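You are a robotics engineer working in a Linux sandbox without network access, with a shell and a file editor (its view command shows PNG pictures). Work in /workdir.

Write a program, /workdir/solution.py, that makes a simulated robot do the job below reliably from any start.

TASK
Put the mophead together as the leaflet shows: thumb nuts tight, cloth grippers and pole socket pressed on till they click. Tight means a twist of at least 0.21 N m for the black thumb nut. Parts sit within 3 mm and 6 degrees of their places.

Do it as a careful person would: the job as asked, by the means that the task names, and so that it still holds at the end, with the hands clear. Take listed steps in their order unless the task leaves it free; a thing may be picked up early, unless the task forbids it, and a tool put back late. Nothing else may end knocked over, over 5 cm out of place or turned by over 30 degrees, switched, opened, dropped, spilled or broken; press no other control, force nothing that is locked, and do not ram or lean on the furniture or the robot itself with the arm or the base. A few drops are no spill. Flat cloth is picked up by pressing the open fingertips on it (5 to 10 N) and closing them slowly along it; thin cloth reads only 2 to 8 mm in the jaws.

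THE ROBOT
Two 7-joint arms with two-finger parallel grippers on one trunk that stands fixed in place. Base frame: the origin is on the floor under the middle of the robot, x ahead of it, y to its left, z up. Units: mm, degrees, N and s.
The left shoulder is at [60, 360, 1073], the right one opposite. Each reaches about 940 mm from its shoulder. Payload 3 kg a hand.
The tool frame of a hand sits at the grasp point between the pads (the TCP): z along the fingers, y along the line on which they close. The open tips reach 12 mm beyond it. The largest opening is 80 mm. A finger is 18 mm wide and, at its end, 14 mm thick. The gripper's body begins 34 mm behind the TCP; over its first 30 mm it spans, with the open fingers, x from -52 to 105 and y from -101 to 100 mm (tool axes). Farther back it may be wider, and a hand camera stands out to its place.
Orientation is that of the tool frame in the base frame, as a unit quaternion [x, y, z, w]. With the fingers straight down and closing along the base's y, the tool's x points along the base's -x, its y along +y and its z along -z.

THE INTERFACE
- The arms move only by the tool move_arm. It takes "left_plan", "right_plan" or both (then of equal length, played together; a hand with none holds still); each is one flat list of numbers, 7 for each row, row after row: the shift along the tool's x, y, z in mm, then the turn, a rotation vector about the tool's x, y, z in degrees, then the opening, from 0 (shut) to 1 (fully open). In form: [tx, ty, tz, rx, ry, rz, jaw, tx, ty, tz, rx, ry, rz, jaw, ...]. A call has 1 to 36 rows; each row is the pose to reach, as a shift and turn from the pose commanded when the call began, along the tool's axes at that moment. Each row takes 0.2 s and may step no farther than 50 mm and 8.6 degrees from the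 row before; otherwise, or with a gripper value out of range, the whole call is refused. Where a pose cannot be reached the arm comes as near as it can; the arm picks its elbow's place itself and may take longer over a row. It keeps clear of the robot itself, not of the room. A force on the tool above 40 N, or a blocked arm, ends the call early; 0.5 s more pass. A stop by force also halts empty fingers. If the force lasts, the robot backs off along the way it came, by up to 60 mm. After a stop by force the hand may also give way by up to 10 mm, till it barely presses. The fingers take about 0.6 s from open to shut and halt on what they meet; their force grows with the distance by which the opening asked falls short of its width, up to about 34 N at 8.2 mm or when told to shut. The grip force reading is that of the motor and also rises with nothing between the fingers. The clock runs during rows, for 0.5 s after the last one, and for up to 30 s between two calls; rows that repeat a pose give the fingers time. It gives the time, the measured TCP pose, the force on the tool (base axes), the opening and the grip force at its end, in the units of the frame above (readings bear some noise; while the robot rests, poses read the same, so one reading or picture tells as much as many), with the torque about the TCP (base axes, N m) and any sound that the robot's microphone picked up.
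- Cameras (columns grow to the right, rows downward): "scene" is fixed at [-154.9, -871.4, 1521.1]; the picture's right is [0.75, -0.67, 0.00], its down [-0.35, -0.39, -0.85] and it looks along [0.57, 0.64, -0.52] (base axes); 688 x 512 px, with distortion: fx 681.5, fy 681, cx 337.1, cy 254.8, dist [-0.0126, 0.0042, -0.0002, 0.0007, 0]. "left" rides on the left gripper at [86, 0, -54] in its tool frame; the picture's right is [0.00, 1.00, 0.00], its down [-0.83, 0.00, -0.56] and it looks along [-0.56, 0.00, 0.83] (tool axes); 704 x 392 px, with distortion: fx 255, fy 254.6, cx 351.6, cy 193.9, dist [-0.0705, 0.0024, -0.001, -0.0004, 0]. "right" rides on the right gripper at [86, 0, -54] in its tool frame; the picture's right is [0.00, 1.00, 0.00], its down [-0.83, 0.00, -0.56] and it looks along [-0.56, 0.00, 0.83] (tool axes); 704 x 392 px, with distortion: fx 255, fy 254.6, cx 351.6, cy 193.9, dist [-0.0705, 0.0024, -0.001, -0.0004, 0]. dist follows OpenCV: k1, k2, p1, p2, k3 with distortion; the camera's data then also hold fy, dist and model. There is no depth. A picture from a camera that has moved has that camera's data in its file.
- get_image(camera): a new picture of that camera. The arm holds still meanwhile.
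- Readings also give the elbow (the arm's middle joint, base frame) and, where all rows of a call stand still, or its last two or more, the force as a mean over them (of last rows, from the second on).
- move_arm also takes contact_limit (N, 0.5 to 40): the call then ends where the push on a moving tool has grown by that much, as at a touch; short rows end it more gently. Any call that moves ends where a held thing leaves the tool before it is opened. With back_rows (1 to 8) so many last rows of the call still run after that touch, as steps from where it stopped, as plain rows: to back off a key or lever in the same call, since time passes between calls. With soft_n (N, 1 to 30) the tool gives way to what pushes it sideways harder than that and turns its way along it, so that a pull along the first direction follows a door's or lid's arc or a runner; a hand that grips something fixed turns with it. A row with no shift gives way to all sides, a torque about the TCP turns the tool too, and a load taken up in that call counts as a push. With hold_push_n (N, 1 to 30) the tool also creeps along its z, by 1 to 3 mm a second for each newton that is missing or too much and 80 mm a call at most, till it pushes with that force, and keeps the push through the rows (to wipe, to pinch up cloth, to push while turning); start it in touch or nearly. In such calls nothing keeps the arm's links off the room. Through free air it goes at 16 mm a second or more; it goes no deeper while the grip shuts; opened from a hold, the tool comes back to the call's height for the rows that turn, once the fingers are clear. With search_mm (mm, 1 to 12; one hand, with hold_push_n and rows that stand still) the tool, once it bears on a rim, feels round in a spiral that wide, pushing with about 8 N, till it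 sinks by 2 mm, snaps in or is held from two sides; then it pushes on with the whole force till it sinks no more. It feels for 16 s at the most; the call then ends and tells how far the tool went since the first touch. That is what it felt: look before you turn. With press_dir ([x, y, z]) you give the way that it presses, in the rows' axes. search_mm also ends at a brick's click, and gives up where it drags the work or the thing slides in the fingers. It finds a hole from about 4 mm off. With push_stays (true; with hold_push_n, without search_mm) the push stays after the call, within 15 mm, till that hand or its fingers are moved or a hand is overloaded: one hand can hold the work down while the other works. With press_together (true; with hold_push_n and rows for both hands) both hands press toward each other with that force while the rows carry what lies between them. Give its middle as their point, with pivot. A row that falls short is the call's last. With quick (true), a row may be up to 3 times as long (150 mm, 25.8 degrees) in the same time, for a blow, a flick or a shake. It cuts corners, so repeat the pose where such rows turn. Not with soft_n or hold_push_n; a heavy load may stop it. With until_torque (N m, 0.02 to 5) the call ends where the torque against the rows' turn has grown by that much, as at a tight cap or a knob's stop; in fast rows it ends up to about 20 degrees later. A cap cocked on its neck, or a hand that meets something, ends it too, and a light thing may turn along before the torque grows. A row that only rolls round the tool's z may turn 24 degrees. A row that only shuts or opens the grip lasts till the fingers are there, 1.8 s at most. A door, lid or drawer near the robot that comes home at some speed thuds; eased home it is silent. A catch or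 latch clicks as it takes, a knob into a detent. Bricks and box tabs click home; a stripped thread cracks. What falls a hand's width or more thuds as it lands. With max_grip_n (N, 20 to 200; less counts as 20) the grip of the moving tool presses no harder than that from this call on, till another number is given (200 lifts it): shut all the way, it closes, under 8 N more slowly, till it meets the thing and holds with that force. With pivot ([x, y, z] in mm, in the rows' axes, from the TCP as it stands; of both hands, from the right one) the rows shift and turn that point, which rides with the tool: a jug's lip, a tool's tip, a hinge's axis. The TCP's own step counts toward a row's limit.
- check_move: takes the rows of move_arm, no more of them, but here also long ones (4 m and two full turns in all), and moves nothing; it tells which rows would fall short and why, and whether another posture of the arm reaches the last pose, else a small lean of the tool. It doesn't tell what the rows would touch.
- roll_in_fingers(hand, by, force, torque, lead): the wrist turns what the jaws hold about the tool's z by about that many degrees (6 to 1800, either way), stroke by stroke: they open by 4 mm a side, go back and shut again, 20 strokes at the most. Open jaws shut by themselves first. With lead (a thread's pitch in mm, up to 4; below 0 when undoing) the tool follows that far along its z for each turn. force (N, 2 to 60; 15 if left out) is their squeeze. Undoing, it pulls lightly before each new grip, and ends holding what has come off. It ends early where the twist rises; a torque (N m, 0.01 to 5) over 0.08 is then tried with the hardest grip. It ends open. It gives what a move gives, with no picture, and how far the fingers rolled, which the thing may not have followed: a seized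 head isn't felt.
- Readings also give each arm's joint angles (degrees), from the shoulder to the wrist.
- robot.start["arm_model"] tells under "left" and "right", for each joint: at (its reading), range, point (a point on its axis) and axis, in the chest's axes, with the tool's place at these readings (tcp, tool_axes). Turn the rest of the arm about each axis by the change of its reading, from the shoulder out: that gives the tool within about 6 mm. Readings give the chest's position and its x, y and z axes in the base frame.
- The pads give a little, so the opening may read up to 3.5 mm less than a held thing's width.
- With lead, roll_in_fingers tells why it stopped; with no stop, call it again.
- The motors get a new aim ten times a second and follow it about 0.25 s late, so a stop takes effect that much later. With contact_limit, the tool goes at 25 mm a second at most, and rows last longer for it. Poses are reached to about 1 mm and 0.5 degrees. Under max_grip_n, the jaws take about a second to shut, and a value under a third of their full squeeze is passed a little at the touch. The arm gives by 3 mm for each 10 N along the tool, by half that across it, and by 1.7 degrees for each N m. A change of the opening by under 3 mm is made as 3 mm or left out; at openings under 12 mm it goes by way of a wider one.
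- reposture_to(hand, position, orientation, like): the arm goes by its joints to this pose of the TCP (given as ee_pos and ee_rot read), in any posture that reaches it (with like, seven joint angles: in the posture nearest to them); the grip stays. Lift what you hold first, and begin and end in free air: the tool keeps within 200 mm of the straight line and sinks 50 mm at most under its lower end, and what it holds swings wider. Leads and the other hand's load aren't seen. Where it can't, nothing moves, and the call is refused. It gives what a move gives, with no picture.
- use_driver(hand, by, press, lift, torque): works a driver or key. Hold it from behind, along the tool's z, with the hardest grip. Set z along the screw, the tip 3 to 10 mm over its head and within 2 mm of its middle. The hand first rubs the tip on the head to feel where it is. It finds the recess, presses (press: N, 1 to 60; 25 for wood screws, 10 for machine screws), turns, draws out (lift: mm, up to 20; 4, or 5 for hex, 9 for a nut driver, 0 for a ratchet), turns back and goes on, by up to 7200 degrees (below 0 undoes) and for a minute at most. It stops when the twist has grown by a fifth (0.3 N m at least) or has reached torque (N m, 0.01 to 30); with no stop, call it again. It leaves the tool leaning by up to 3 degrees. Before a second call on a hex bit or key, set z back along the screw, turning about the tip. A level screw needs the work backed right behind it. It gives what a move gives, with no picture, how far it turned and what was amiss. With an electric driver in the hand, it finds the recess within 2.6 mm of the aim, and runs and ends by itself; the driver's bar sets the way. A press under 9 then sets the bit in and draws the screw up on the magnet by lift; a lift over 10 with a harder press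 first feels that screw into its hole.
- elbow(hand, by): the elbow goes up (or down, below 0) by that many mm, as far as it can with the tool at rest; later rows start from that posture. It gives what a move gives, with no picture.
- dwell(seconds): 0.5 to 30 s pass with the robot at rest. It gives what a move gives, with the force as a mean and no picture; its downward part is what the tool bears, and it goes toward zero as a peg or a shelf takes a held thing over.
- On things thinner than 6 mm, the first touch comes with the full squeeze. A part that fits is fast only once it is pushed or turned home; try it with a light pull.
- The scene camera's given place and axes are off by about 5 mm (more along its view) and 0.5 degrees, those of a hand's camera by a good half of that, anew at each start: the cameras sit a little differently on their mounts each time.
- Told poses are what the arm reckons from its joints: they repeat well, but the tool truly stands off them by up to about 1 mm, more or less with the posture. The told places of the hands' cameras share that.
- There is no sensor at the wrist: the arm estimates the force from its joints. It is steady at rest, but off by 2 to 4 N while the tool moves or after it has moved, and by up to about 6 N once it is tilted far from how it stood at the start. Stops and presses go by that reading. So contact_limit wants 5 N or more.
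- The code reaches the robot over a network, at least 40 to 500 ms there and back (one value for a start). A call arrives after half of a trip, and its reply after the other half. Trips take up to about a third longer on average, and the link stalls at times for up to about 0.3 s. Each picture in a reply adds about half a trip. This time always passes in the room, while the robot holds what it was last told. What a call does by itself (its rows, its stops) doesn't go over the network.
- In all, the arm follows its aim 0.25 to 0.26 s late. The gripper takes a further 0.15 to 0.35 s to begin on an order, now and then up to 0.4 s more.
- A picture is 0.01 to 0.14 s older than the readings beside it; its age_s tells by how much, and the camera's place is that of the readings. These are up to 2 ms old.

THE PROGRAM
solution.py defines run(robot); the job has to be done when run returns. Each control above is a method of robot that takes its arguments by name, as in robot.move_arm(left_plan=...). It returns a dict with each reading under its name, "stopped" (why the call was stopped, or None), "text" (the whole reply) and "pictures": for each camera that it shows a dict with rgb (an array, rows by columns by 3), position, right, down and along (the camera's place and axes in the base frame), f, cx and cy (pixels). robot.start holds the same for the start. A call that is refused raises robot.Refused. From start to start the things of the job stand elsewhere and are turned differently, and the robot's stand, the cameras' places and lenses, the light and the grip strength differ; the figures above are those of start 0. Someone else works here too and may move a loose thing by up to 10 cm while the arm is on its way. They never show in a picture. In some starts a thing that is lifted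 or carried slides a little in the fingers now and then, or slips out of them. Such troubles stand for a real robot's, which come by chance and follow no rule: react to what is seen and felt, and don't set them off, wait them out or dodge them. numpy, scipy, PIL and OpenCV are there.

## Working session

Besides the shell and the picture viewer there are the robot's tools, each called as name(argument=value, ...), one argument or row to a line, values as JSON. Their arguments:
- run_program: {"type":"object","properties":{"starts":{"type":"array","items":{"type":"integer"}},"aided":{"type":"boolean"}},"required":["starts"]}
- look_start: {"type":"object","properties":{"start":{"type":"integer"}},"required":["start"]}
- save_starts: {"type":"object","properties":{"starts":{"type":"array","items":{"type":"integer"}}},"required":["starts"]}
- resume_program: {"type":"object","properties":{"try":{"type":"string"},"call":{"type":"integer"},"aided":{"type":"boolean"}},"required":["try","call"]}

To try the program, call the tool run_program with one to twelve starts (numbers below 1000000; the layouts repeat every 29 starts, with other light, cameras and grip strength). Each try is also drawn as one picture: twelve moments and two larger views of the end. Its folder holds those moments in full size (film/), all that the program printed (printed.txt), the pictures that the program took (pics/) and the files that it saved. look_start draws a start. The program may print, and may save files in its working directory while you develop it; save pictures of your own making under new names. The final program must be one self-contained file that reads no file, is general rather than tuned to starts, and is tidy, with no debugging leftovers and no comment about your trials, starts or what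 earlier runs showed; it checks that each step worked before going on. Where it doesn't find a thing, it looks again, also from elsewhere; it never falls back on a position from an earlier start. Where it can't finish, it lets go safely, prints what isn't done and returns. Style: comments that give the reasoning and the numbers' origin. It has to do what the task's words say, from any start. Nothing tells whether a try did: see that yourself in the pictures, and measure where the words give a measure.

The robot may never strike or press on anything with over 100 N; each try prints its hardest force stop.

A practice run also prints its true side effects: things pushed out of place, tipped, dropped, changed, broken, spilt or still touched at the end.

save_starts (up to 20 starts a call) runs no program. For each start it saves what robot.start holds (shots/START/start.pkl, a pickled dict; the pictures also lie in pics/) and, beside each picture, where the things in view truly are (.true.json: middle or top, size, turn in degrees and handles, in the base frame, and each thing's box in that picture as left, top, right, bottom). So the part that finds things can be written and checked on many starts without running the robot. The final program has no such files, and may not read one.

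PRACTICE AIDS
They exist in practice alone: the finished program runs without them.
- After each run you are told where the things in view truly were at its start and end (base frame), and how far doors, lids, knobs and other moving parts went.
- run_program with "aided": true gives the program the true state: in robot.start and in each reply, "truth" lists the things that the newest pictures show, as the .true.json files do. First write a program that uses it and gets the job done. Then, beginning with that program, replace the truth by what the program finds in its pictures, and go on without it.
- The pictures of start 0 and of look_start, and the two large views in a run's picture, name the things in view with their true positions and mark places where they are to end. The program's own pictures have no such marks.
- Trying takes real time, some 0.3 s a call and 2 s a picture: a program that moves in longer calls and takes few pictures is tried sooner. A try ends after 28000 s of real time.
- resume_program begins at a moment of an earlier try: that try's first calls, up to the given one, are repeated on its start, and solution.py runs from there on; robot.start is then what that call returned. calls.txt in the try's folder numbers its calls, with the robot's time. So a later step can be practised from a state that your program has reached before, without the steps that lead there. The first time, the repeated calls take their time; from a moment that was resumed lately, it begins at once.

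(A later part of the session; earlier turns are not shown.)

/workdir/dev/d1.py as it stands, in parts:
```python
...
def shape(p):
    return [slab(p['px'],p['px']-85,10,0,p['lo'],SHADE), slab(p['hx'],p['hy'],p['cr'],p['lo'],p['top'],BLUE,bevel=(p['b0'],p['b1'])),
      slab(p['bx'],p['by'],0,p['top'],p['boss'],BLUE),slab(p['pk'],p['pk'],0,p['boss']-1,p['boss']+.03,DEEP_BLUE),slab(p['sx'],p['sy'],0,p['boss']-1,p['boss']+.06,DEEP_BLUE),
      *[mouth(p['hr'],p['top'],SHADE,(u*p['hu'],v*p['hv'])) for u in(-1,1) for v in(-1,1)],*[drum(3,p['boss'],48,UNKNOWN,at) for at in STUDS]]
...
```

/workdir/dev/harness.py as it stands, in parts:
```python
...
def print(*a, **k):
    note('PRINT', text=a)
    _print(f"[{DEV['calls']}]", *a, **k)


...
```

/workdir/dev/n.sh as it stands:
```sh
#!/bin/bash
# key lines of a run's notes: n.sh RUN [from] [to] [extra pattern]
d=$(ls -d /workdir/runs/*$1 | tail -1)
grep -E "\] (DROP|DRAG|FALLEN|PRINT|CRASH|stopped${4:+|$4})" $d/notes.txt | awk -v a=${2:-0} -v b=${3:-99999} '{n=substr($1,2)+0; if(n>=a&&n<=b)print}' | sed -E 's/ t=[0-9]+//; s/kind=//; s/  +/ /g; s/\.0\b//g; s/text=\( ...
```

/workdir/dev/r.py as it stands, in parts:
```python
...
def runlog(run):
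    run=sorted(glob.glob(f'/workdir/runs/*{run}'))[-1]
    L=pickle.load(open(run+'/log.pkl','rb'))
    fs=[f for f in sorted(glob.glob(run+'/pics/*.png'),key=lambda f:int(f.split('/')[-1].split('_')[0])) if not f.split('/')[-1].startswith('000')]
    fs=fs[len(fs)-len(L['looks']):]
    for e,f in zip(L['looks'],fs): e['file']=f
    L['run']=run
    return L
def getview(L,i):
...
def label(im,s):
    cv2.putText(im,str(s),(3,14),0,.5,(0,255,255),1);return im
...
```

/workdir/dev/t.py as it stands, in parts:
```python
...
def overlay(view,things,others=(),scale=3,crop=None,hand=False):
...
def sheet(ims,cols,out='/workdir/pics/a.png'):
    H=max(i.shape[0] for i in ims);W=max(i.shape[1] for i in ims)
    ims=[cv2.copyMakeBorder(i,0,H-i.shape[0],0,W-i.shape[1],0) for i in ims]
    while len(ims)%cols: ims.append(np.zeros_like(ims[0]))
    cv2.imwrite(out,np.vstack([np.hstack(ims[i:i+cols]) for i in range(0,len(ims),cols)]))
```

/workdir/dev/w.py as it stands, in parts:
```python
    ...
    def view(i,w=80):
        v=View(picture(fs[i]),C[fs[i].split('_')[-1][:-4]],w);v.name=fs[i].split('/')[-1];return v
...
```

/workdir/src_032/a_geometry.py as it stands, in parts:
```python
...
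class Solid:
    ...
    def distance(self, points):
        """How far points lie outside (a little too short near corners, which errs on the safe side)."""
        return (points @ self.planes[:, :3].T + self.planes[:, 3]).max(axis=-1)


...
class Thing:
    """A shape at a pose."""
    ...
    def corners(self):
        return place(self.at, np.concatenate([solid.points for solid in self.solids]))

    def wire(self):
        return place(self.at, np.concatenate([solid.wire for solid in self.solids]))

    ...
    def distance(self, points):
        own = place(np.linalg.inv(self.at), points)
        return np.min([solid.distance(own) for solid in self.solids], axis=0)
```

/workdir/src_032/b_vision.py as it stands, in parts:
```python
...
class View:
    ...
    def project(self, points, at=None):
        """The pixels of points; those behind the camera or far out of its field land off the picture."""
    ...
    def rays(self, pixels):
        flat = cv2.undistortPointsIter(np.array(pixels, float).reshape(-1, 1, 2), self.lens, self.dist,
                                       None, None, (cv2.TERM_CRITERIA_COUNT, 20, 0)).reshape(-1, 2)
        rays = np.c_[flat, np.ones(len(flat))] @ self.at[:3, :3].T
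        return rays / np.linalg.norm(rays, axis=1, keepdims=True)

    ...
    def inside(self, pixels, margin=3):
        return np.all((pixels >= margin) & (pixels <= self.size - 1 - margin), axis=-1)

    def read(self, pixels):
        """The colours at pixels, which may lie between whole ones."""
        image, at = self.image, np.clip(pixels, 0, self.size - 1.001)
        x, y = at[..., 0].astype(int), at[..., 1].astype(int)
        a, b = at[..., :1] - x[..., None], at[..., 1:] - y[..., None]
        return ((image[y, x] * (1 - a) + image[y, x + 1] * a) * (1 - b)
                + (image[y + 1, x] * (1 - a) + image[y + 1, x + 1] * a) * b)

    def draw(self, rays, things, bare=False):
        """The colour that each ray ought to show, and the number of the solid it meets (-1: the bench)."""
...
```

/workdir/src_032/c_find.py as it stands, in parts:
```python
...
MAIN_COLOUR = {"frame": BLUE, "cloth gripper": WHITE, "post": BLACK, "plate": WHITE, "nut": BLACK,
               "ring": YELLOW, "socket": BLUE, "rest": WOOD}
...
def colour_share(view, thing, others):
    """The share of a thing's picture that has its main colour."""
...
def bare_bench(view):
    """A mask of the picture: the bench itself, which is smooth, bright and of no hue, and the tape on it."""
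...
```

```bash
cd /workdir; dev/n.sh 034_start2012 100 440 "PLAN|touch|locate" | cut -c1-200
```

```text
[105] DROP cloth gripper at=[466.3 36.6 837.7 -89.8 -0.1] rim=18.32
[107] PRINT the cloth gripper slipped out of the left hand.',)
[133] FALLEN cloth gripper looks=[35, 36, 37] spot=[516.9 54.6 758. ] score=0.59 at=[521.6 48.9 765.8] tilt=75.84 true=([299, 118, 748], 180)
[134] PLAN cloth gripper tilt=0.00 hand=left grasp=[ 338.1 -87.6 760. -150. 0. ] width=29 next=[553.8 1. 768. -67.5 0. ] clearance=10.31
[136] locate cloth gripper look=38 share=0.94 n=72 at=[338.8 -87.7 748. ] moved=[ 0.6 -0.1 0. ] err=[-0.2 0.3 0. ]
[155] touch by=['mount', 'put', 'lower'] hand=left z=761.99 force=[0.3, 1.6, 1.1] stopped=True w=28.40 went=[]
[156] touch by=['mount', 'put', 'bear_down'] hand=left z=756.99 force=[-1.2, 3, 7.5] stopped=False w=28.80 went=[]
[166] touch by=['press_home', 'touch_down', 'lower'] hand=left z=777.90 force=[1, 1.9, 2.1] stopped=True w=0.00 went=[]
[167] touch by=['mount', 'press_home', 'push'] hand=left z=776.60 force=[-7.6, 8.5, 28.4] stopped=False w=0.00 went=[]
[173] PLAN cloth gripper tilt=75.84 hand=right grasp=[520.6 40.9 771.8 82.7 15. ] width=29 next=-50 clearance=2.48
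[176] locate cloth gripper look=45 share=0.55 n=53 at=[528. 47.4 765.8] moved=[ 6.3 -1.5 0. ] err=[-26. 46.4 9.8]
[180] PRINT the jaws closed to 0 mm where the cloth gripper was.',)
[206] FALLEN cloth gripper looks=[52, 53, 54] spot=[462.5 9.6 764.2] score=0.69 at=[467.9 13.1 764.9] tilt=79.69 true=([554, 1, 756], 0)
[207] PLAN cloth gripper tilt=79.69 hand=left grasp=[473.4 12.4 770.5 -7.6 15. ] width=29 next=None clearance=4.44
[209] locate cloth gripper look=55 share=0.12 n=88 at=[467.4 9.9 764.9] moved=[-0.5 -3.3 0. ] err=[-86.6 8.9 8.9]
[209] PRINT the cloth gripper is not where it was seen.',)
[236] FALLEN cloth gripper looks=[62, 63, 64] spot=[516.9 53.9 758. ] score=0.59 at=[521.1 48.6 778.9] tilt=90.00 true=([554, 1, 756], 0)
[237] PLAN cloth gripper tilt=90.00 hand=left grasp=[519.8 38.5 784.4 -97.5 -40. ] width=29 next=30 clearance=10.66
[239] locate cloth gripper look=65 share=0.38 n=75 at=[525.3 50.6 778.9] moved=[4.2 2. 0. ] err=[-28.7 49.6 22.9]
[239] PRINT the cloth gripper is not where it was seen.',)
[266] FALLEN cloth gripper looks=[72, 73, 74] spot=[507.2 57.2 755.2] score=0.31 at=[507.1 56.3 752.7] tilt=58.00 true=([554, 1, 756], 0)
[266] FALLEN cloth gripper looks=[72, 73, 74] spot=[539.3 103.4 756.9] score=0.33 at=[533.8 100.9 749.9] tilt=68.66 true=([554, 1, 756], 0)
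[276] FALLEN cloth gripper looks=[75, 76, 77] spot=[526.8 55.4 757.5] score=0.64 at=[532.8 46.4 766.3] tilt=78.98 true=([554, 1, 756], 0)
[278] PLAN cloth gripper tilt=78.98 hand=right grasp=[531.8 38.3 772. 82.9 15. ] width=29 next=-50 clearance=2.98
[280] locate cloth gripper look=78 share=0.49 n=61 at=[530.1 46.8 766.3] moved=[-2.7 0.4 0. ] err=[-23.9 45.8 10.3]
[280] PRINT the cloth gripper is not where it was seen.',)
[307] FALLEN cloth gripper looks=[85, 86, 87] spot=[479. 58. 757.6] score=0.32 at=[475. 72.4 766.5] tilt=90.00 true=([554, 1, 756], 0)
[307] FALLEN cloth gripper looks=[85, 86, 87] spot=[529.5 60.3 759.4] score=0.36 at=[534.4 69.8 760.6] tilt=58.00 true=([554, 1, 756], 0)
[317] FALLEN cloth gripper looks=[88, 89, 90] spot=[513.1 53.5 754.9] score=0.32 at=[514.6 54.6 752.2] tilt=72.14 true=([554, 1, 756], 0)
[317] FALLEN cloth gripper looks=[88, 89, 90] spot=[455.7 147.4 763.1] score=0.40 at=[455. 149. 763.7] tilt=90.00 true=([299, 118, 748], 180)
[329] FALLEN cloth gripper looks=[91, 92, 93] spot=[525.4 59.4 757.6] score=0.22 at=[540. 57.6 756. ] tilt=71.02 true=([554, 1, 756], 0)
[329] FALLEN cloth gripper looks=[91, 92, 93] spot=[544.7 91.4 755.6] score=0.34 at=[542.2 99. 756.5] tilt=76.97 true=([554, 1, 756], 0)
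[339] FALLEN cloth gripper looks=[94, 95] spot=[594.3 238. 781.3] score=0.60 at=[600.8 237.3 792.7] tilt=133.16 true=([554, 1, 756], 0)
[340] PLAN cloth gripper tilt=133.16 hand=left grasp=[599.6 242.3 791.5 -77.3 0. ] width=29 next=None clearance=-23.54
[344] locate cloth gripper look=96 share=0.44 n=78 at=[600.6 233.8 792.7] moved=[-0.2 -3.5 0. ] err=[ 46.6 232.8 36.7]
[344] PRINT the cloth gripper is not where it was seen.',)
[368] FALLEN cloth gripper looks=[103, 104] spot=[594.6 238. 781. ] score=0.61 at=[598.3 242.5 792.7] tilt=122.72 true=([554, 1, 756], 0)
[368] PRINT no hand can get at the cloth gripper.',)
[393] FALLEN cloth gripper looks=[111, 112] spot=[594.6 237.9 781. ] score=0.60 at=[600.7 237.2 792.8] tilt=132.60 true=([554, 1, 756], 0)
[394] PLAN cloth gripper tilt=132.60 hand=left grasp=[599.9 242.3 791.5 -81.2 0. ] width=29 next=None clearance=-23.53
[398] locate cloth gripper look=113 share=0.44 n=83 at=[602.2 234.4 792.8] moved=[ 1.5 -2.8 0. ] err=[ 48.2 233.4 36.8]
[398] PRINT the cloth gripper is not where it was seen.',)
[422] FALLEN cloth gripper looks=[120, 121] spot=[594.6 238.2 781.5] score=0.56 at=[601. 242.7 792.9] tilt=131.75 true=([554, 1, 756], 0)
[423] PLAN cloth gripper tilt=131.75 hand=left grasp=[ 599.3 237.8 791.6 -109.8 0. ] width=29 next=None clearance=-23.64
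[425] locate cloth gripper look=122 share=0.37 n=78 at=[600.9 243. 792.9] moved=[-0.2 0.3 0. ] err=[ 46.9 242. 36.9]
[425] PRINT the cloth gripper is not where it was seen.',)
[428] PRINT text=('Not done: cloth gripper, post, plate, nut, nut, ring, socket',)
```

```bash
cd /workdir; dev/n.sh 034_start2016 570 1150 "PLAN|locate" | grep -v "tighten" | cut -c1-200
```

```text
[573] locate nut look=138 share=1.00 n=114 at=[580. 153. 746.] moved=[-0.3 -0.1 0. ] err=[-1. -0. 0.]
[577] DROP nut at=[533.9 28.8 824.5 -0. 0. ] rim=-5.68
[579] PRINT the nut slipped out of the left hand.',)
[606] FALLEN nut looks=[145, 146, 147] spot=[535.6 31.7 757.4] score=0.86 at=[535.4 29.9 759.8] tilt=0.00 true=([536, 30, 761], 0)
[607] PLAN nut tilt=0.00 hand=right grasp=[583.6 -52.9 754.8 30. 0. ] width=28 next=[490.3 -92.1 791.8 74.9 0. ] clearance=7.56
[609] locate nut look=148 share=1.00 n=114 at=[583.6 -53.6 746. ] moved=[ 0. -0.7 0. ] err=[-0.4 -0.6 0. ]
[626] touch by=['mount', 'put', 'lower'] hand=right z=792.30 force=[-0.8, -0.3, -0.5] stopped=True w=26.50 went=[]
[627] touch by=['mount', 'put', 'bear_down'] hand=right z=788.70 force=[-2.1, -1.6, 6.6] stopped=False w=26.50 went=[]
[637] touch by=['hold_frame', 'touch_down', 'lower'] hand=left z=769.10 force=[-0.6, 0.8, 2.9] stopped=True w=0.00 went=[]
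[764] DRAG nut at=[535.4 29.9 759.8] tilt=0.00 stance=[535.4 29.9 778.1 -0.9 0. ] shift=[ 46.7 -17.8 0. ]
[766] locate nut look=157 share=0.97 n=110 at=[535.3 29.7 759.8] moved=[-0.2 -0.3 0. ] err=[-0.7 0.7 -1.2]
[768] touch by=['make_room', 'drag', 'lower'] hand=left z=779.40 force=[1.2, -1.1, -0.1] stopped=True w=0.00 went=[]
[769] stopped why=stopped in row 22 (left hand): the force on the tool passed its limit at 40 N (the readings are from after the stop); the commanded pose is now the me by=['mount', 'fetch',
[795] FALLEN nut looks=[164, 165, 166] spot=[547. 24.6 757.6] score=0.73 at=[546.1 25.2 754.1] tilt=90.00 true=([547, 24, 754], 90)
[796] DRAG nut at=[546.1 25.2 754.1] tilt=90.00 stance=[546.1 25.2 780.5 29.3 0. ] shift=[ 25.8 -15.3 0. ]
[798] locate nut look=167 share=0.94 n=41 at=[546. 23.6 754.1] moved=[-0. -1.6 0. ] err=[-1. -0.4 0.1]
[800] touch by=['make_room', 'drag', 'lower'] hand=right z=779.50 force=[-0.1, -1.1, -0.2] stopped=True w=0.00 went=[]
[801] stopped why=stopped in row 3 (right hand): the force on the tool passed its limit at 40 N (the readings are from after the stop); the commanded pose is now the me by=['mount', 'fetch',
[827] FALLEN nut looks=[174, 175, 176] spot=[547.1 23.4 756.5] score=0.87 at=[546.5 23.3 754.1] tilt=90.00 true=([547, 24, 754], 90)
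[829] DRAG nut at=[546.5 23.3 754.1] tilt=90.00 stance=[546.5 23.3 780.5 29.3 0. ] shift=[ 25.8 -15.3 0. ]
[831] locate nut look=177 share=0.89 n=40 at=[545.8 21.8 754.1] moved=[-0.6 -1.4 0. ] err=[-1.2 -2.2 0.1]
[833] touch by=['make_room', 'drag', 'lower'] hand=right z=779.50 force=[-1.3, -3.5, -0.3] stopped=True w=0.00 went=[]
[851] PLAN nut tilt=0.00 hand=right grasp=[569.8 17.8 754.8 15. 0. ] width=28 next=[489. 4.7 791.8 89.3 0. ] clearance=6.85
[853] locate nut look=184 share=0.56 n=115 at=[570.2 17.2 746. ] moved=[ 0.4 -0.6 0. ] err=[-0.8 -0.8 0. ]
[853] PRINT the nut is not where it was seen.',)
[879] FALLEN nut looks=[191, 192, 193] spot=[569.3 16.6 752. ] score=0.98 at=[570.2 17.5 746.1] tilt=180.00 true=([571, 18, 746], 180)
[880] PLAN nut tilt=180.00 hand=left grasp=[569. 17.8 756.8 -17.6 15. ] width=28 next=-50 clearance=2.38
[882] locate nut look=194 share=1.00 n=73 at=[569.2 18.3 746.1] moved=[-1. 0.8 0. ] err=[-1.8 0.3 0.1]
[893] touch by=['fetch', 'set_down', 'lower'] hand=left z=756.15 force=[0.3, -1.1, -2.8] stopped=True w=26.90 went=[]
[896] PLAN nut tilt=90.00 hand=left grasp=[472.3 206.4 758.4 -96. 15. ] width=28 next=-45 clearance=22.55
[898] locate nut look=195 share=0.10 n=119 at=[462.7 190.2 754.1] moved=[ -9.2 -12. 0. ] err=[ -7.3 -35.8 8.1]
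[898] PRINT the nut is not where it was seen.',)
[915] PLAN nut tilt=0.00 hand=left grasp=[ 469.3 225.8 754.8 -105. 0. ] width=28 next=[488.7 4.6 791.8 -90.7 0. ] clearance=24.30
[917] locate nut look=202 share=0.56 n=114 at=[469.7 226.3 746. ] moved=[0.4 0.4 0. ] err=[-0.3 0.3 0. ]
[917] PRINT the nut is not where it was seen.',)
[943] FALLEN nut looks=[209, 210, 211] spot=[468.3 227.1 751.6] score=1.00 at=[469.4 225.9 746.1] tilt=180.00 true=([470, 226, 746], 180)
[944] PLAN nut tilt=180.00 hand=left grasp=[468.2 226.2 756.8 -12.4 15. ] width=28 next=-50 clearance=22.80
[946] locate nut look=212 share=1.00 n=74 at=[468.7 226.2 746.1] moved=[-0.8 0.2 0. ] err=[-1.3 0.2 0.1]
[956] touch by=['fetch', 'set_down', 'lower'] hand=left z=755.73 force=[1.4, -2.3, -2.5] stopped=True w=26.50 went=[]
[959] PLAN nut tilt=90.00 hand=left grasp=[470.9 206.9 758.4 -96. 15. ] width=28 next=-45 clearance=13.28
[961] locate nut look=213 share=0.08 n=120 at=[477. 190.6 754.1] moved=[ 6.6 -12. 0. ] err=None
[961] PRINT the nut is not where it was seen.',)
[988] FALLEN nut looks=[220, 221, 222] spot=[476. 229.6 751.6] score=1.00 at=[477.3 228.5 746.1] tilt=180.00 true=None
[989] PLAN nut tilt=180.00 hand=left grasp=[476. 228.8 756.8 -11.2 15. ] width=28 next=-50 clearance=18.57
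[991] locate nut look=223 share=1.00 n=74 at=[476.6 228.6 746.1] moved=[-0.6 0.1 0. ] err=None
[999] touch by=['fetch', 'set_down', 'lower'] hand=left z=755.93 force=[1.8, -1.5, -1.4] stopped=True w=26.90 went=[]
[1002] PLAN nut tilt=90.00 hand=left grasp=[471.1 207.1 758.4 -96.3 15. ] width=28 next=-45 clearance=13.91
[1004] locate nut look=224 share=0.10 n=118 at=[469.2 190.5 754.1] moved=[ -1.4 -12.3 0. ] err=None
[1004] PRINT the nut is not where it was seen.',)
[1031] FALLEN nut looks=[231, 232, 233] spot=[468.9 228. 751.6] score=1.00 at=[470.1 226.8 746.1] tilt=180.00 true=None
[1032] PLAN nut tilt=180.00 hand=left grasp=[468.9 227.1 756.8 -15. 15. ] width=28 next=-50 clearance=19.51
[1034] locate nut look=234 share=1.00 n=74 at=[469.5 226.7 746.1] moved=[-0.7 -0.1 0. ] err=None
[1043] touch by=['fetch', 'set_down', 'lower'] hand=left z=756.24 force=[0.3, -1.7, -0.8] stopped=True w=26.90 went=[]
[1046] PLAN nut tilt=90.00 hand=left grasp=[470.4 207.5 758.4 -96.1 15. ] width=28 next=-45 clearance=13.29
[1048] locate nut look=235 share=0.11 n=119 at=[463.7 190.7 754.1] moved=[ -6.3 -12.6 0. ] err=None
[1048] PRINT the nut is not where it was seen.',)
[1077] FALLEN nut looks=[242, 243, 244] spot=[473.3 225.1 751.6] score=0.96 at=[474.3 224.1 746.1] tilt=180.00 true=None
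[1079] PLAN nut tilt=180.00 hand=left grasp=[473. 224.1 756.8 -1.3 15. ] width=28 next=-50 clearance=22.32
[1081] locate nut look=245 share=1.00 n=74 at=[473.6 224.4 746.1] moved=[-0.7 0.3 0. ] err=None
[1090] touch by=['fetch', 'set_down', 'lower'] hand=left z=755.59 force=[0.6, -1.4, -0.7] stopped=True w=26.20 went=[]
[1093] PLAN nut tilt=90.00 hand=left grasp=[470.4 207.6 758.4 -96.2 15. ] width=28 next=-45 clearance=15.26
[1095] locate nut look=246 share=0.11 n=120 at=[480. 190.7 754.1] moved=[ 10. -12.7 0. ] err=[ 3. -36.3 8.1]
[1095] PRINT the nut is not where it was seen.',)
[1123] FALLEN nut looks=[253, 254, 255] spot=[474.4 228.6 751.6] score=1.00 at=[475.5 227.5 746.1] tilt=180.00 true=([477, 227, 746], 180)
[1124] PLAN nut tilt=180.00 hand=left grasp=[474.3 227.8 756.8 -12.1 15. ] width=28 next=-50 clearance=19.82
[1126] locate nut look=256 share=1.00 n=74 at=[474.6 227.4 746.1] moved=[-0.9 -0.1 0. ] err=[-2.4 0.4 0.1]
[1135] touch by=['fetch', 'set_down', 'lower'] hand=left z=756.31 force=[1.5, -2.4, -1.3] stopped=True w=26.90 went=[]
[1138] PLAN nut tilt=90.00 hand=left grasp=[470.6 207.9 758.4 -96.2 15. ] width=28 next=-45 clearance=13.02
[1140] locate nut look=257 share=0.10 n=118 at=[467.2 190.6 754.1] moved=[ -3. -13.1 0. ] err=[ -4.8 -32.4 8.1]
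[1140] PRINT the nut is not where it was seen.',)
[1143] PRINT text=('Not done: nut, ring, socket',)
```

```bash
cd /workdir; cat > /tmp/w20.py <<'EOF'
exec(open('/workdir/dev/r.py').read())
L=runlog('034_start2012')
ims=[]
for f in L['fallen'][:3]+[L['fallen'][-1]]:
    for i in f['looks'][:3]:
        v=getview(L,i)
        th=Thing(f['kind'],f['at'])
        ims.append(label(overlay(v,[th],v.things,scale=2,crop='auto'),f"{i} {f['score']:.2f}"))
ims=[i for i in ims if i.shape[0]<300]
sheet(ims,6,'/workdir/pics/a.png')
sv=[i for i,e in enumerate(L['looks']) if e['by'][-1]=='survey'];print(sv)
sheet([label(overlay(getview(L,i),[],scale=1),i) for i in sv[6:12]],2,'/workdir/pics/b.png')
EOF
python /tmp/w20.py
```

```text
[0, 1, 2, 3, 4, 5, 29, 30, 31, 32, 33, 34, 46, 47, 48, 49, 50, 51, 56, 57, 58, 59, 60, 61, 66, 67, 68, 69, 70, 71, 79, 80, 81, 82, 83, 84, 97, 98, 99, 100, 101, 102, 105, 106, 107, 108, 109, 110, 114, 115, 116, 117, 118, 119]
```

View /workdir/pics/a.png

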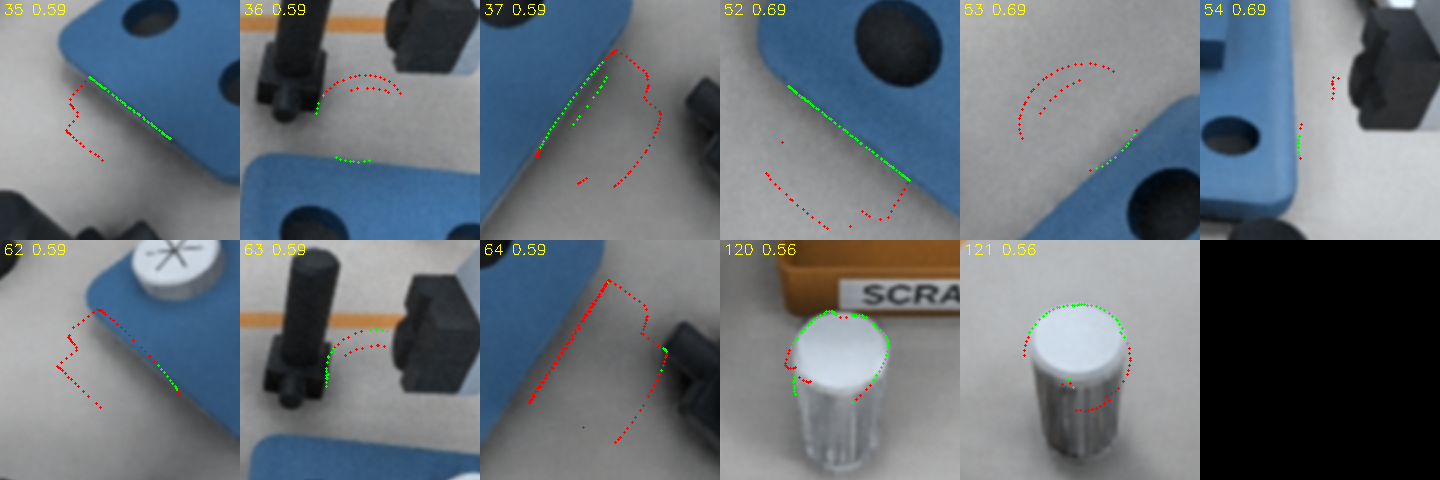

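View /workdir/pics/b.png

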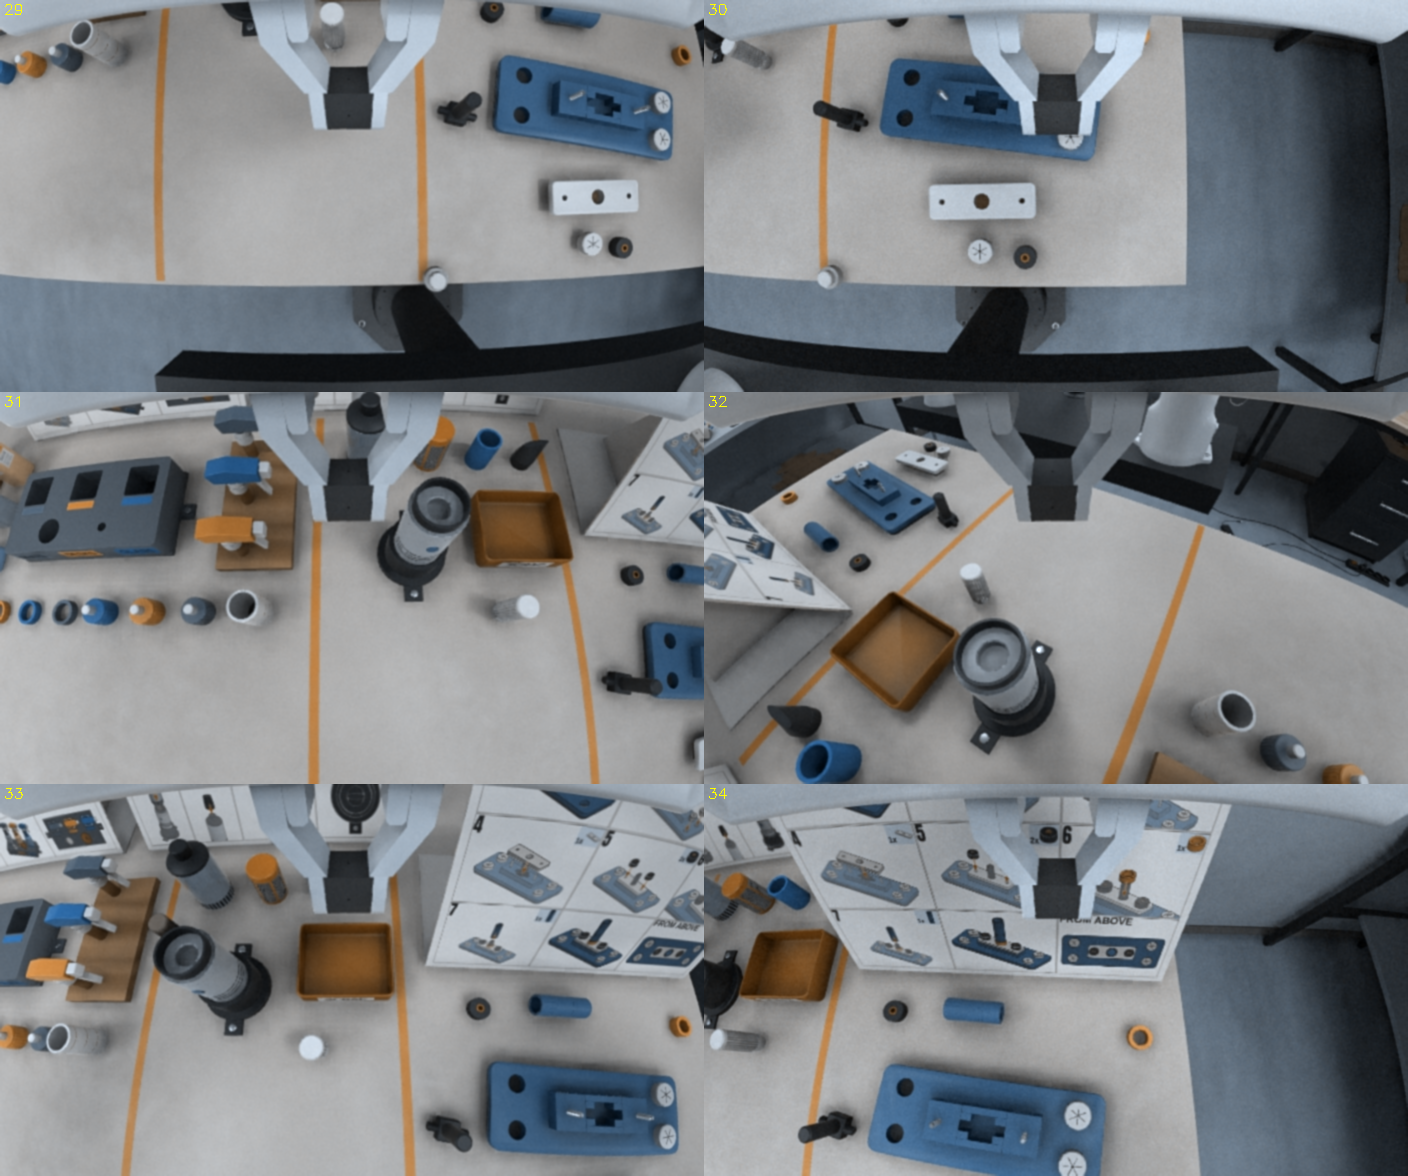

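```bash
cd /workdir; cat > /tmp/w21.py <<'EOF'
exec(open('/workdir/dev/r.py').read())
def pix(view,thing,others):
    pixels = view.project(thing.corners())
    low, high = pixels.min(axis=0), pixels.max(axis=0)
    pixels = low + np.mgrid[0:1:24j, 0:1:24j].reshape(2, -1).T * (high - low)
    pixels = pixels[view.inside(pixels)]
    if not len(pixels): return pixels
    main = [i for i, solid in enumerate(thing.solids) if tuple(solid.colour) == MAIN_COLOUR[thing.kind]]
    return pixels[np.isin(view.draw(view.rays(pixels), [thing, *others])[1], main)]
for run in sorted(glob.glob('/workdir/runs/02[4-9]*')+glob.glob('/workdir/runs/03*')):
    try: L=runlog(run.split('/')[-1])
    except Exception: continue
    for f in L.get('fallen',[]):
        if f['at'] is None or f['kind'] not in ('cloth gripper','plate'): continue
        th=Thing(f['kind'],f['at']);ok=f['truth'] and np.linalg.norm(th.middle-f['truth']['centre'])<6
        if f['score']<.4 and not ok: continue
        V=[getview(L,i) for i in f['looks']];O=V[-1].things
        cs=[colour_share(v,th,O) for v in V];B=[];H=[]
        for v in V:
            p=pix(v,th,O)
            if len(p)==0: continue
            q=p.round().astype(int);B.append(bare_bench(v)[q[:,1],q[:,0]].mean());c=v.read(p);H.append(np.median(c[:,1]/c[:,0]))
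        sup=min(t.distance(th.wire()).min() for t in O)
        print(run[-12:],f['kind'][:5],'TRUE ' if ok else 'false',f"{f['score']:.2f} tilt {th.tilt:.0f} col {np.mean(cs):.2f} bare {np.mean(B):.2f} hue {np.mean(H):.2f} {min(H):.2f} bottom {th.bottom-740:.0f} sup {sup:.0f}")
EOF
timeout 550 python /tmp/w21.py 2>&1 | sort -k3,3 -k2,2 | cut -c1-120
```

```text
/025_start13 cloth TRUE  0.76 tilt 180 col 0.90 bare 0.00 hue 0.21 0.16 bottom 0 sup 16
/025_start13 cloth TRUE  0.77 tilt 174 col 0.90 bare 0.01 hue 0.23 0.19 bottom -2 sup 16
/026_start17 cloth TRUE  0.81 tilt 180 col 0.94 bare 0.09 hue 0.24 0.23 bottom 0 sup 42
32_start2003 cloth TRUE  0.96 tilt 0 col 0.99 bare 0.00 hue 0.26 0.22 bottom 14 sup -1
32_start2024 cloth TRUE  0.77 tilt 180 col 0.97 bare 0.00 hue 0.24 0.24 bottom 0 sup 17
32_start2026 cloth TRUE  0.83 tilt 0 col 0.99 bare 0.00 hue 0.26 0.25 bottom 14 sup -1
32_start2028 cloth TRUE  0.93 tilt 20 col 0.99 bare 0.00 hue 0.26 0.25 bottom -1 sup 0
34_start2008 cloth TRUE  0.70 tilt 22 col 0.98 bare 0.02 hue 0.22 0.21 bottom 8 sup -4
34_start2008 cloth TRUE  0.73 tilt 24 col 0.98 bare 0.03 hue 0.21 0.20 bottom 8 sup -4
34_start2008 cloth TRUE  0.74 tilt 23 col 0.98 bare 0.00 hue 0.21 0.19 bottom 9 sup -4
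34_start2008 cloth TRUE  0.76 tilt 58 col 0.96 bare 0.00 hue 0.21 0.18 bottom 11 sup -4
34_start2008 cloth TRUE  0.77 tilt 58 col 0.96 bare 0.00 hue 0.21 0.19 bottom 11 sup -4
34_start2008 cloth TRUE  0.78 tilt 19 col 0.99 bare 0.00 hue 0.26 0.25 bottom 9 sup -4
34_start2016 cloth TRUE  0.74 tilt 0 col 0.98 bare 0.00 hue 0.27 0.26 bottom 13 sup -2
34_start2016 cloth TRUE  0.79 tilt 0 col 0.98 bare 0.00 hue 0.29 0.28 bottom 14 sup -1
34_start2026 cloth TRUE  0.68 tilt 0 col 0.98 bare 0.00 hue 0.25 0.25 bottom 14 sup -1
s/024_start6 cloth TRUE  0.88 tilt 0 col 0.99 bare 0.00 hue 0.25 0.23 bottom 14 sup -1
s/024_start7 cloth TRUE  0.71 tilt 180 col 1.00 bare 0.00 hue 0.20 0.19 bottom 0 sup 44
s/024_start7 cloth TRUE  0.78 tilt 180 col 0.99 bare 0.00 hue 0.22 0.20 bottom 0 sup 45
s/025_start1 cloth TRUE  0.83 tilt 0 col 0.99 bare 0.00 hue 0.22 0.21 bottom 0 sup 30
s/025_start1 cloth TRUE  0.85 tilt 0 col 0.99 bare 0.00 hue 0.22 0.20 bottom 0 sup 30
s/025_start1 cloth TRUE  0.88 tilt 0 col 1.00 bare 0.00 hue 0.26 0.24 bottom 0 sup 121
s/025_start1 cloth TRUE  0.92 tilt 0 col 0.98 bare 0.00 hue 0.22 0.21 bottom 0 sup 35
s/025_start1 cloth TRUE  0.94 tilt 0 col 0.99 bare 0.00 hue 0.28 0.26 bottom 0 sup 120
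s/025_start1 cloth TRUE  0.95 tilt 0 col 1.00 bare 0.00 hue 0.26 0.25 bottom 0 sup 121
s/025_start1 cloth TRUE  0.96 tilt 0 col 1.00 bare 0.00 hue 0.26 0.24 bottom 0 sup 122
s/025_start1 cloth TRUE  0.98 tilt 0 col 1.00 bare 0.00 hue 0.23 0.20 bottom 0 sup 30
30_start1039 plate TRUE  0.91 tilt 0 col 0.98 bare 0.00 hue 0.21 0.19 bottom 0 sup 18
30_start1039 plate TRUE  0.92 tilt 0 col 0.98 bare 0.00 hue 0.22 0.22 bottom 0 sup 18
30_start1039 plate TRUE  0.94 tilt 0 col 0.98 bare 0.00 hue 0.21 0.16 bottom 0 sup 18
30_start1039 plate TRUE  0.95 tilt 0 col 0.97 bare 0.02 hue 0.21 0.19 bottom 0 sup 18
30_start1039 plate TRUE  0.95 tilt 15 col 0.98 bare 0.00 hue 0.24 0.22 bottom 0 sup 1
31_start1043 plate TRUE  0.65 tilt 0 col 1.00 bare 0.00 hue 0.25 0.24 bottom 0 sup 21
31_start1043 plate TRUE  0.65 tilt 21 col 0.90 bare 0.00 hue 0.26 0.22 bottom 0 sup 1
32_start2003 plate TRUE  0.43 tilt 79 col 0.82 bare 0.00 hue 0.33 0.29 bottom 18 sup -4
32_start2003 plate TRUE  0.66 tilt 90 col 0.87 bare 0.00 hue 0.31 0.27 bottom 17 sup 2
32_start2003 plate TRUE  0.70 tilt 0 col 0.98 bare 0.00 hue 0.29 0.27 bottom 0 sup 1
32_start2003 plate TRUE  0.77 tilt 90 col 0.83 bare 0.00 hue 0.31 0.26 bottom 16 sup 2
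32_start2003 plate TRUE  0.81 tilt 89 col 0.86 bare 0.00 hue 0.31 0.28 bottom 15 sup 0
32_start2003 plate TRUE  0.82 tilt 49 col 0.97 bare 0.00 hue 0.28 0.26 bottom 15 sup -1
32_start2003 plate TRUE  0.88 tilt 28 col 0.98 bare 0.00 hue 0.27 0.26 bottom 1 sup 0
32_start2003 plate TRUE  0.89 tilt 0 col 0.99 bare 0.00 hue 0.28 0.26 bottom 0 sup 18
32_start2003 plate TRUE  0.89 tilt 0 col 1.00 bare 0.00 hue 0.28 0.25 bottom 0 sup 12
32_start2003 plate TRUE  0.90 tilt 0 col 1.00 bare 0.00 hue 0.28 0.26 bottom 0 sup 13
32_start2003 plate TRUE  0.95 tilt 21 col 0.98 bare 0.00 hue 0.29 0.28 bottom 1 sup 1
32_start2024 plate TRUE  0.88 tilt 13 col 0.99 bare 0.00 hue 0.26 0.24 bottom 1 sup 1
32_start2024 plate TRUE  0.90 tilt 0 col 0.99 bare 0.01 hue 0.29 0.26 bottom 0 sup 20
32_start2024 plate TRUE  0.95 tilt 14 col 0.99 bare 0.00 hue 0.25 0.22 bottom 0 sup 1
32_start2028 plate TRUE  0.87 tilt 18 col 0.99 bare 0.00 hue 0.29 0.27 bottom 0 sup 0
32_start2028 plate TRUE  0.94 tilt 0 col 1.00 bare 0.00 hue 0.27 0.26 bottom 0 sup 58
32_start2028 plate TRUE  0.94 tilt 16 col 1.00 bare 0.00 hue 0.29 0.27 bottom 0 sup 2
32_start2028 plate TRUE  0.96 tilt 0 col 0.99 bare 0.01 hue 0.29 0.28 bottom 0 sup 58
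32_start2028 plate TRUE  0.98 tilt 0 col 0.99 bare 0.04 hue 0.29 0.29 bottom 0 sup 58
34_start2001 plate TRUE  0.91 tilt 0 col 1.00 bare 0.00 hue 0.27 0.26 bottom 0 sup 22
34_start2001 plate TRUE  0.94 tilt 0 col 1.00 bare 0.00 hue 0.27 0.26 bottom 0 sup 16
34_start2001 plate TRUE  0.95 tilt 0 col 1.00 bare 0.00 hue 0.28 0.26 bottom 0 sup 1
34_start2001 plate TRUE  0.96 tilt 23 col 1.00 bare 0.00 hue 0.29 0.26 bottom 0 sup 1
34_start2016 plate TRUE  0.88 tilt 0 col 1.00 bare 0.00 hue 0.27 0.23 bottom 0 sup 9
34_start2016 plate TRUE  0.90 tilt 21 col 1.00 bare 0.00 hue 0.28 0.27 bottom -0 sup 1
34_start2016 plate TRUE  0.91 tilt 15 col 1.00 bare 0.00 hue 0.29 0.28 bottom 0 sup 0
34_start2016 plate TRUE  0.96 tilt 0 col 1.00 bare 0.00 hue 0.26 0.24 bottom 0 sup 12
34_start2016 plate TRUE  0.97 tilt 0 col 0.98 bare 0.02 hue 0.25 0.21 bottom 0 sup 22
34_start2024 plate TRUE  0.86 tilt 22 col 0.99 bare 0.00 hue 0.27 0.25 bottom 0 sup 2
34_start2024 plate TRUE  0.89 tilt 19 col 0.99 bare 0.00 hue 0.27 0.25 bottom 0 sup 1
34_start2024 plate TRUE  0.91 tilt 0 col 0.99 bare 0.01 hue 0.28 0.28 bottom 0 sup 21
34_start2024 plate TRUE  0.95 tilt 0 col 0.99 bare 0.00 hue 0.28 0.26 bottom 0 sup 16
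34_start2026 plate TRUE  0.92 tilt 25 col 0.99 bare 0.00 hue 0.30 0.29 bottom 0 sup 1
34_start2026 plate TRUE  0.96 tilt 0 col 1.00 bare 0.00 hue 0.28 0.28 bottom 0 sup 13
34_start2026 plate TRUE  0.97 tilt 0 col 1.00 bare 0.00 hue 0.28 0.27 bottom 0 sup 23
34_start2026 plate TRUE  0.97 tilt 0 col 1.00 bare 0.00 hue 0.28 0.27 bottom 0 sup 23
34_start2026 plate TRUE  0.97 tilt 0 col 1.00 bare 0.00 hue 0.29 0.28 bottom 0 sup 11
s/024_start6 plate TRUE  0.83 tilt 0 col 0.97 bare 0.00 hue 0.27 0.25 bottom 15 sup 0
s/024_start6 plate TRUE  0.85 tilt 0 col 0.97 bare 0.00 hue 0.27 0.26 bottom 15 sup 0
s/024_start6 plate TRUE  0.87 tilt 0 col 0.98 bare 0.00 hue 0.28 0.26 bottom 15 sup 0
s/024_start6 plate TRUE  0.89 tilt 0 col 0.98 bare 0.00 hue 0.26 0.25 bottom 15 sup 0
s/024_start6 plate TRUE  0.89 tilt 0 col 1.00 bare 0.00 hue 0.26 0.24 bottom 15 sup 0
s/024_start6 plate TRUE  0.91 tilt 0 col 1.00 bare 0.00 hue 0.25 0.21 bottom 15 sup -0
s/024_start6 plate TRUE  0.94 tilt 0 col 1.00 bare 0.00 hue 0.25 0.20 bottom 14 sup -0
s/024_start6 plate TRUE  0.95 tilt 0 col 1.00 bare 0.00 hue 0.26 0.22 bottom 15 sup 0
s/024_start6 plate TRUE  0.96 tilt 0 col 1.00 bare 0.00 hue 0.24 0.18 bottom 15 sup -0
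/026_start22 cloth false 0.51 tilt 180 col 0.91 bare 0.08 hue 0.18 0.10 bottom 0 sup 68
/026_start22 cloth false 0.66 tilt 180 col 0.99 bare 0.04 hue 0.24 0.23 bottom 0 sup 67
34_start2001 cloth false 0.72 tilt 180 col 0.93 bare 0.09 hue 0.24 0.22 bottom 0 sup 21
34_start2012 cloth false 0.56 tilt 132 col 0.93 bare 0.00 hue 0.27 0.26 bottom 37 sup 95
34_start2012 cloth false 0.59 tilt 76 col 0.74 bare 0.59 hue 0.04 0.02 bottom 11 sup -0
34_start2012 cloth false 0.59 tilt 90 col 0.62 bare 0.61 hue 0.02 0.02 bottom 24 sup 10
34_start2012 cloth false 0.60 tilt 133 col 0.94 bare 0.00 hue 0.28 0.28 bottom 37 sup 94
34_start2012 cloth false 0.60 tilt 133 col 0.94 bare 0.01 hue 0.28 0.27 bottom 37 sup 95
34_start2012 cloth false 0.61 tilt 123 col 0.97 bare 0.00 hue 0.27 0.27 bottom 36 sup 98
34_start2012 cloth false 0.64 tilt 79 col 0.63 bare 0.77 hue 0.04 0.02 bottom 12 sup -0
34_start2012 cloth false 0.69 tilt 80 col 0.62 bare 0.84 hue 0.05 0.05 bottom 10 sup 0
34_start2024 cloth false 0.75 tilt 180 col 0.99 bare 0.00 hue 0.26 0.25 bottom 0 sup 72
34_start2026 cloth false 0.70 tilt 180 col 0.90 bare 0.00 hue 0.23 0.22 bottom 0 sup 4
34_start2026 cloth false 0.70 tilt 180 col 0.95 bare 0.00 hue 0.23 0.21 bottom 0 sup 47
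s/024_start6 cloth false 0.75 tilt 180 col 0.96 bare 0.00 hue 0.25 0.23 bottom 0 sup 11
```

```bash
cd /workdir; dev/n.sh 034_start2001 105 235 "PLAN|locate" | cut -c1-200; echo; dev/n.sh 034_start2024 100 250 "PLAN|locate" | cut -c1-200; echo; dev/n.sh 034_start2026 170 345 "PLAN|locate" | cut -c1-200
```

```text
[108] DROP cloth gripper at=[616.5 86.9 846. -74.6 -0.1] rim=5.24
[110] PRINT the cloth gripper slipped out of the left hand.',)
[138] FALLEN cloth gripper looks=[35, 36, 37] spot=[649.9 190.6 753.9] score=0.72 at=[649.9 188.5 747.7] tilt=180.00 true=None
[139] PLAN cloth gripper tilt=0.00 hand=left grasp=[505.8 252.3 760. -60. 0. ] width=29 next=[ 632.3 48. 768. -137.3 0. ] clearance=22.24
[141] locate cloth gripper look=38 share=0.94 n=67 at=[505. 253.2 748. ] moved=[-0.8 0.9 0. ] err=None
[154] touch by=['mount', 'put', 'lower'] hand=left z=762.00 force=[-0.9, 2.4, 0.4] stopped=True w=28.50 went=[]
[155] touch by=['mount', 'put', 'bear_down'] hand=left z=757.40 force=[-2.8, 4.6, 7] stopped=False w=28.50 went=[]
[164] touch by=['press_home', 'touch_down', 'lower'] hand=left z=777.80 force=[0.6, 4.9, -0.2] stopped=True w=0.00 went=[]
[165] touch by=['mount', 'press_home', 'push'] hand=left z=776.40 force=[-9.3, 10.1, 24.2] stopped=False w=0.00 went=[]
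[169] PLAN cloth gripper tilt=180.00 hand=left grasp=[649.9 188.5 754.8 -45.9 0. ] width=29 next=None clearance=3.80
[171] locate cloth gripper look=44 share=0.78 n=72 at=[649.2 189.2 747.7] moved=[-0.8 0.7 0. ] err=None
[181] touch by=['fetch', 'set_down', 'lower'] hand=left z=747.90 force=[-1.4, 1.2, -1.5] stopped=True w=26.00 went=[]
[185] PLAN cloth gripper tilt=180.00 hand=right grasp=[585.9 199.4 757.9 178.2 -45. ] width=29 next=30 clearance=12.97
[188] locate cloth gripper look=45 share=0.85 n=61 at=[587.6 198.2 747.7] moved=[-1.9 -1.1 0. ] err=[-2.4 0.2 -0.3]
[198] touch by=['fetch', 'set_down', 'lower'] hand=right z=758.48 force=[0.5, 1.2, 1.5] stopped=True w=25.70 went=[]
[201] PLAN cloth gripper tilt=90.00 hand=right grasp=[489.5 212.3 760. 127.1 -45. ] width=29 next=30 clearance=15.06
[203] locate cloth gripper look=46 share=0.26 n=69 at=[498.6 194.5 754.6] moved=[ 2.8 -9.4 0. ] err=[-10.4 7.5 6.6]
[203] PRINT the cloth gripper is not where it was seen.',)
[219] PLAN cloth gripper tilt=0.00 hand=left grasp=[508. 187. 760. -60. 0.] width=29 next=[580.8 49.8 768. -47.3 0. ] clearance=30.00
[221] locate cloth gripper look=53 share=1.00 n=67 at=[507.8 187.9 748. ] moved=[-0.2 0.9 0. ] err=[-1.2 0.9 0. ]
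[228] DROP cloth gripper at=[556.6 94.4 855.4 -59.7 -0.4] rim=11.90
[230] PRINT the cloth gripper slipped out of the left hand.',)

[101] DROP cloth gripper at=[500.8 231. 836.7 -14.9 -0.3] rim=24.87
[103] PRINT the cloth gripper slipped out of the left hand.',)
[119] PLAN cloth gripper tilt=0.00 hand=left grasp=[505.6 224.2 760. -90. 0. ] width=29 next=[525.2 172.4 768. -62.1 0. ] clearance=7.86
[121] locate cloth gripper look=34 share=0.99 n=77 at=[505.4 224.8 748. ] moved=[-0.3 0.6 0. ] err=[0.4 0.8 0. ]
[135] touch by=['mount', 'put', 'lower'] hand=left z=756.20 force=[1, -2.1, -0.9] stopped=True w=28.40 went=[]
[142] PLAN cloth gripper tilt=0.00 hand=left grasp=[362.3 363.2 760. 0. 0. ] width=29 next=[473.1 174.8 768. -46.9 0. ] clearance=27.43
[144] locate cloth gripper look=39 share=1.00 n=71 at=[362. 363.5 748. ] moved=[-0.3 0.4 0. ] err=[-0. 0.5 0. ]
[150] DROP cloth gripper at=[446.6 219.5 854.6 -0.2 0. ] rim=13.16
[152] PRINT the cloth gripper slipped out of the left hand.',)
[177] FALLEN cloth gripper looks=[46, 47, 48] spot=[473.8 318.1 754.5] score=0.75 at=[475.4 316.3 747.7] tilt=180.00 true=None
[178] PLAN cloth gripper tilt=180.00 hand=left grasp=[477.4 313.4 757.9 -55.8 -45. ] width=29 next=30 clearance=8.90
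[180] locate cloth gripper look=49 share=0.95 n=61 at=[474.6 316.5 747.7] moved=[-0.8 0.2 0. ] err=None
[190] touch by=['fetch', 'set_down', 'lower'] hand=left z=755.60 force=[-0.3, -1.7, -0.1] stopped=True w=25.80 went=[]
[193] PLAN cloth gripper tilt=90.00 hand=left grasp=[414.5 365.1 760. -71.6 -45. ] width=29 next=30 clearance=9.65
[195] locate cloth gripper look=50 share=0.12 n=58 at=[404.5 382.2 754.6] moved=[-6.7 7.2 0. ] err=[ 1.5 -10.8 6.6]
[195] PRINT the cloth gripper is not where it was seen.',)
[212] PLAN cloth gripper tilt=0.00 hand=left grasp=[403.6 393.1 760. -60. 0. ] width=29 next=[472.8 175. 768. -46.9 0. ] clearance=30.00
[214] locate cloth gripper look=57 share=0.99 n=69 at=[403.4 393.5 748. ] moved=[-0.3 0.5 0. ] err=[0.4 0.5 0. ]
[228] touch by=['mount', 'put', 'lower'] hand=left z=757.40 force=[0.9, -3.5, 2.8] stopped=True w=28.60 went=[]
[238] touch by=['press_home', 'touch_down', 'lower'] hand=left z=777.90 force=[-0.4, -1.1, 3.4] stopped=True w=0.00 went=[]
[239] touch by=['mount', 'press_home', 'push'] hand=left z=776.60 force=[0.7, -0.8, 1.5] stopped=True w=0.00 went=[]
[243] PLAN post tilt=0.00 hand=left grasp=[383.3 226. 788. -91.6 0. ] width=18 next=[496.1 71. 803. -16.8 0. ] clearance=30.00
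[245] locate post look=63 share=0.99 n=140 at=[383.5 226. 768. ] moved=[0.2 0. 0. ] err=[0.5 0. 0. ]

[172] DROP cloth gripper at=[581.5 -60.6 855. -30.4 -0.2] rim=4.76
[174] PRINT the cloth gripper slipped out of the right hand.',)
[200] FALLEN cloth gripper looks=[51, 52, 53] spot=[599. -70.1 753.9] score=0.70 at=[597. -70.3 747.7] tilt=180.00 true=None
[202] PLAN cloth gripper tilt=180.00 hand=right grasp=[597. -70.3 754.8 5.8 0. ] width=29 next=None clearance=7.62
[204] locate cloth gripper look=54 share=0.86 n=76 at=[596.5 -70.4 747.7] moved=[-0.5 -0.1 0. ] err=None
[214] touch by=['fetch', 'set_down', 'lower'] hand=right z=747.50 force=[1, 1.7, -0.2] stopped=True w=25.80 went=[]
[217] PLAN cloth gripper tilt=180.00 hand=right grasp=[ 440.5 -193. 758. -81.1 -40. ] width=29 next=30 clearance=8.70
[219] locate cloth gripper look=55 share=0.95 n=61 at=[ 440.1 -189.8 747.7] moved=[0.1 0.1 0. ] err=[ 0.1 -0.8 -0.3]
[239] PRINT there is no free spot for the cloth gripper.',)
[258] touch by=['survey', 'set_down', 'lower'] hand=right z=747.48 force=[0, -1.2, -4] stopped=True w=25.50 went=[]
[285] FALLEN cloth gripper looks=[68, 69, 70] spot=[442.7 136.8 754.1] score=0.70 at=[442.3 137. 747.7] tilt=180.00 true=None
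[287] PLAN cloth gripper tilt=180.00 hand=right grasp=[440.1 139.4 758. 134.1 -40. ] width=29 next=30 clearance=19.08
[289] locate cloth gripper look=71 share=1.00 n=61 at=[441.5 137.4 747.7] moved=[-0.9 0.4 0. ] err=None
[298] touch by=['fetch', 'set_down', 'lower'] hand=right z=758.48 force=[1.7, 0.5, 0.3] stopped=True w=25.50 went=[]
[301] PLAN cloth gripper tilt=90.00 hand=right grasp=[400.9 180.2 760. 131.6 -45. ] width=29 next=30 clearance=15.04
[303] locate cloth gripper look=72 share=0.15 n=71 at=[410.2 163.8 754.6] moved=[ 2.3 -8.5 0. ] err=[-11.8 6.8 6.6]
[303] PRINT the cloth gripper is not where it was seen.',)
[319] PLAN cloth gripper tilt=0.00 hand=left grasp=[421.2 157.1 760. -75. 0. ] width=29 next=[ 490.1 20.8 768. -128. 0. ] clearance=28.48
[322] locate cloth gripper look=79 share=0.97 n=69 at=[421.5 157.3 748. ] moved=[0.3 0.2 0. ] err=[-0.5 0.3 0. ]
[338] touch by=['mount', 'put', 'lower'] hand=left z=761.90 force=[-1.4, -1.6, 0.8] stopped=True w=28.50 went=[]
[339] touch by=['mount', 'put', 'bear_down'] hand=left z=757.20 force=[-2, 1.1, 7] stopped=False w=28.50 went=[]
```

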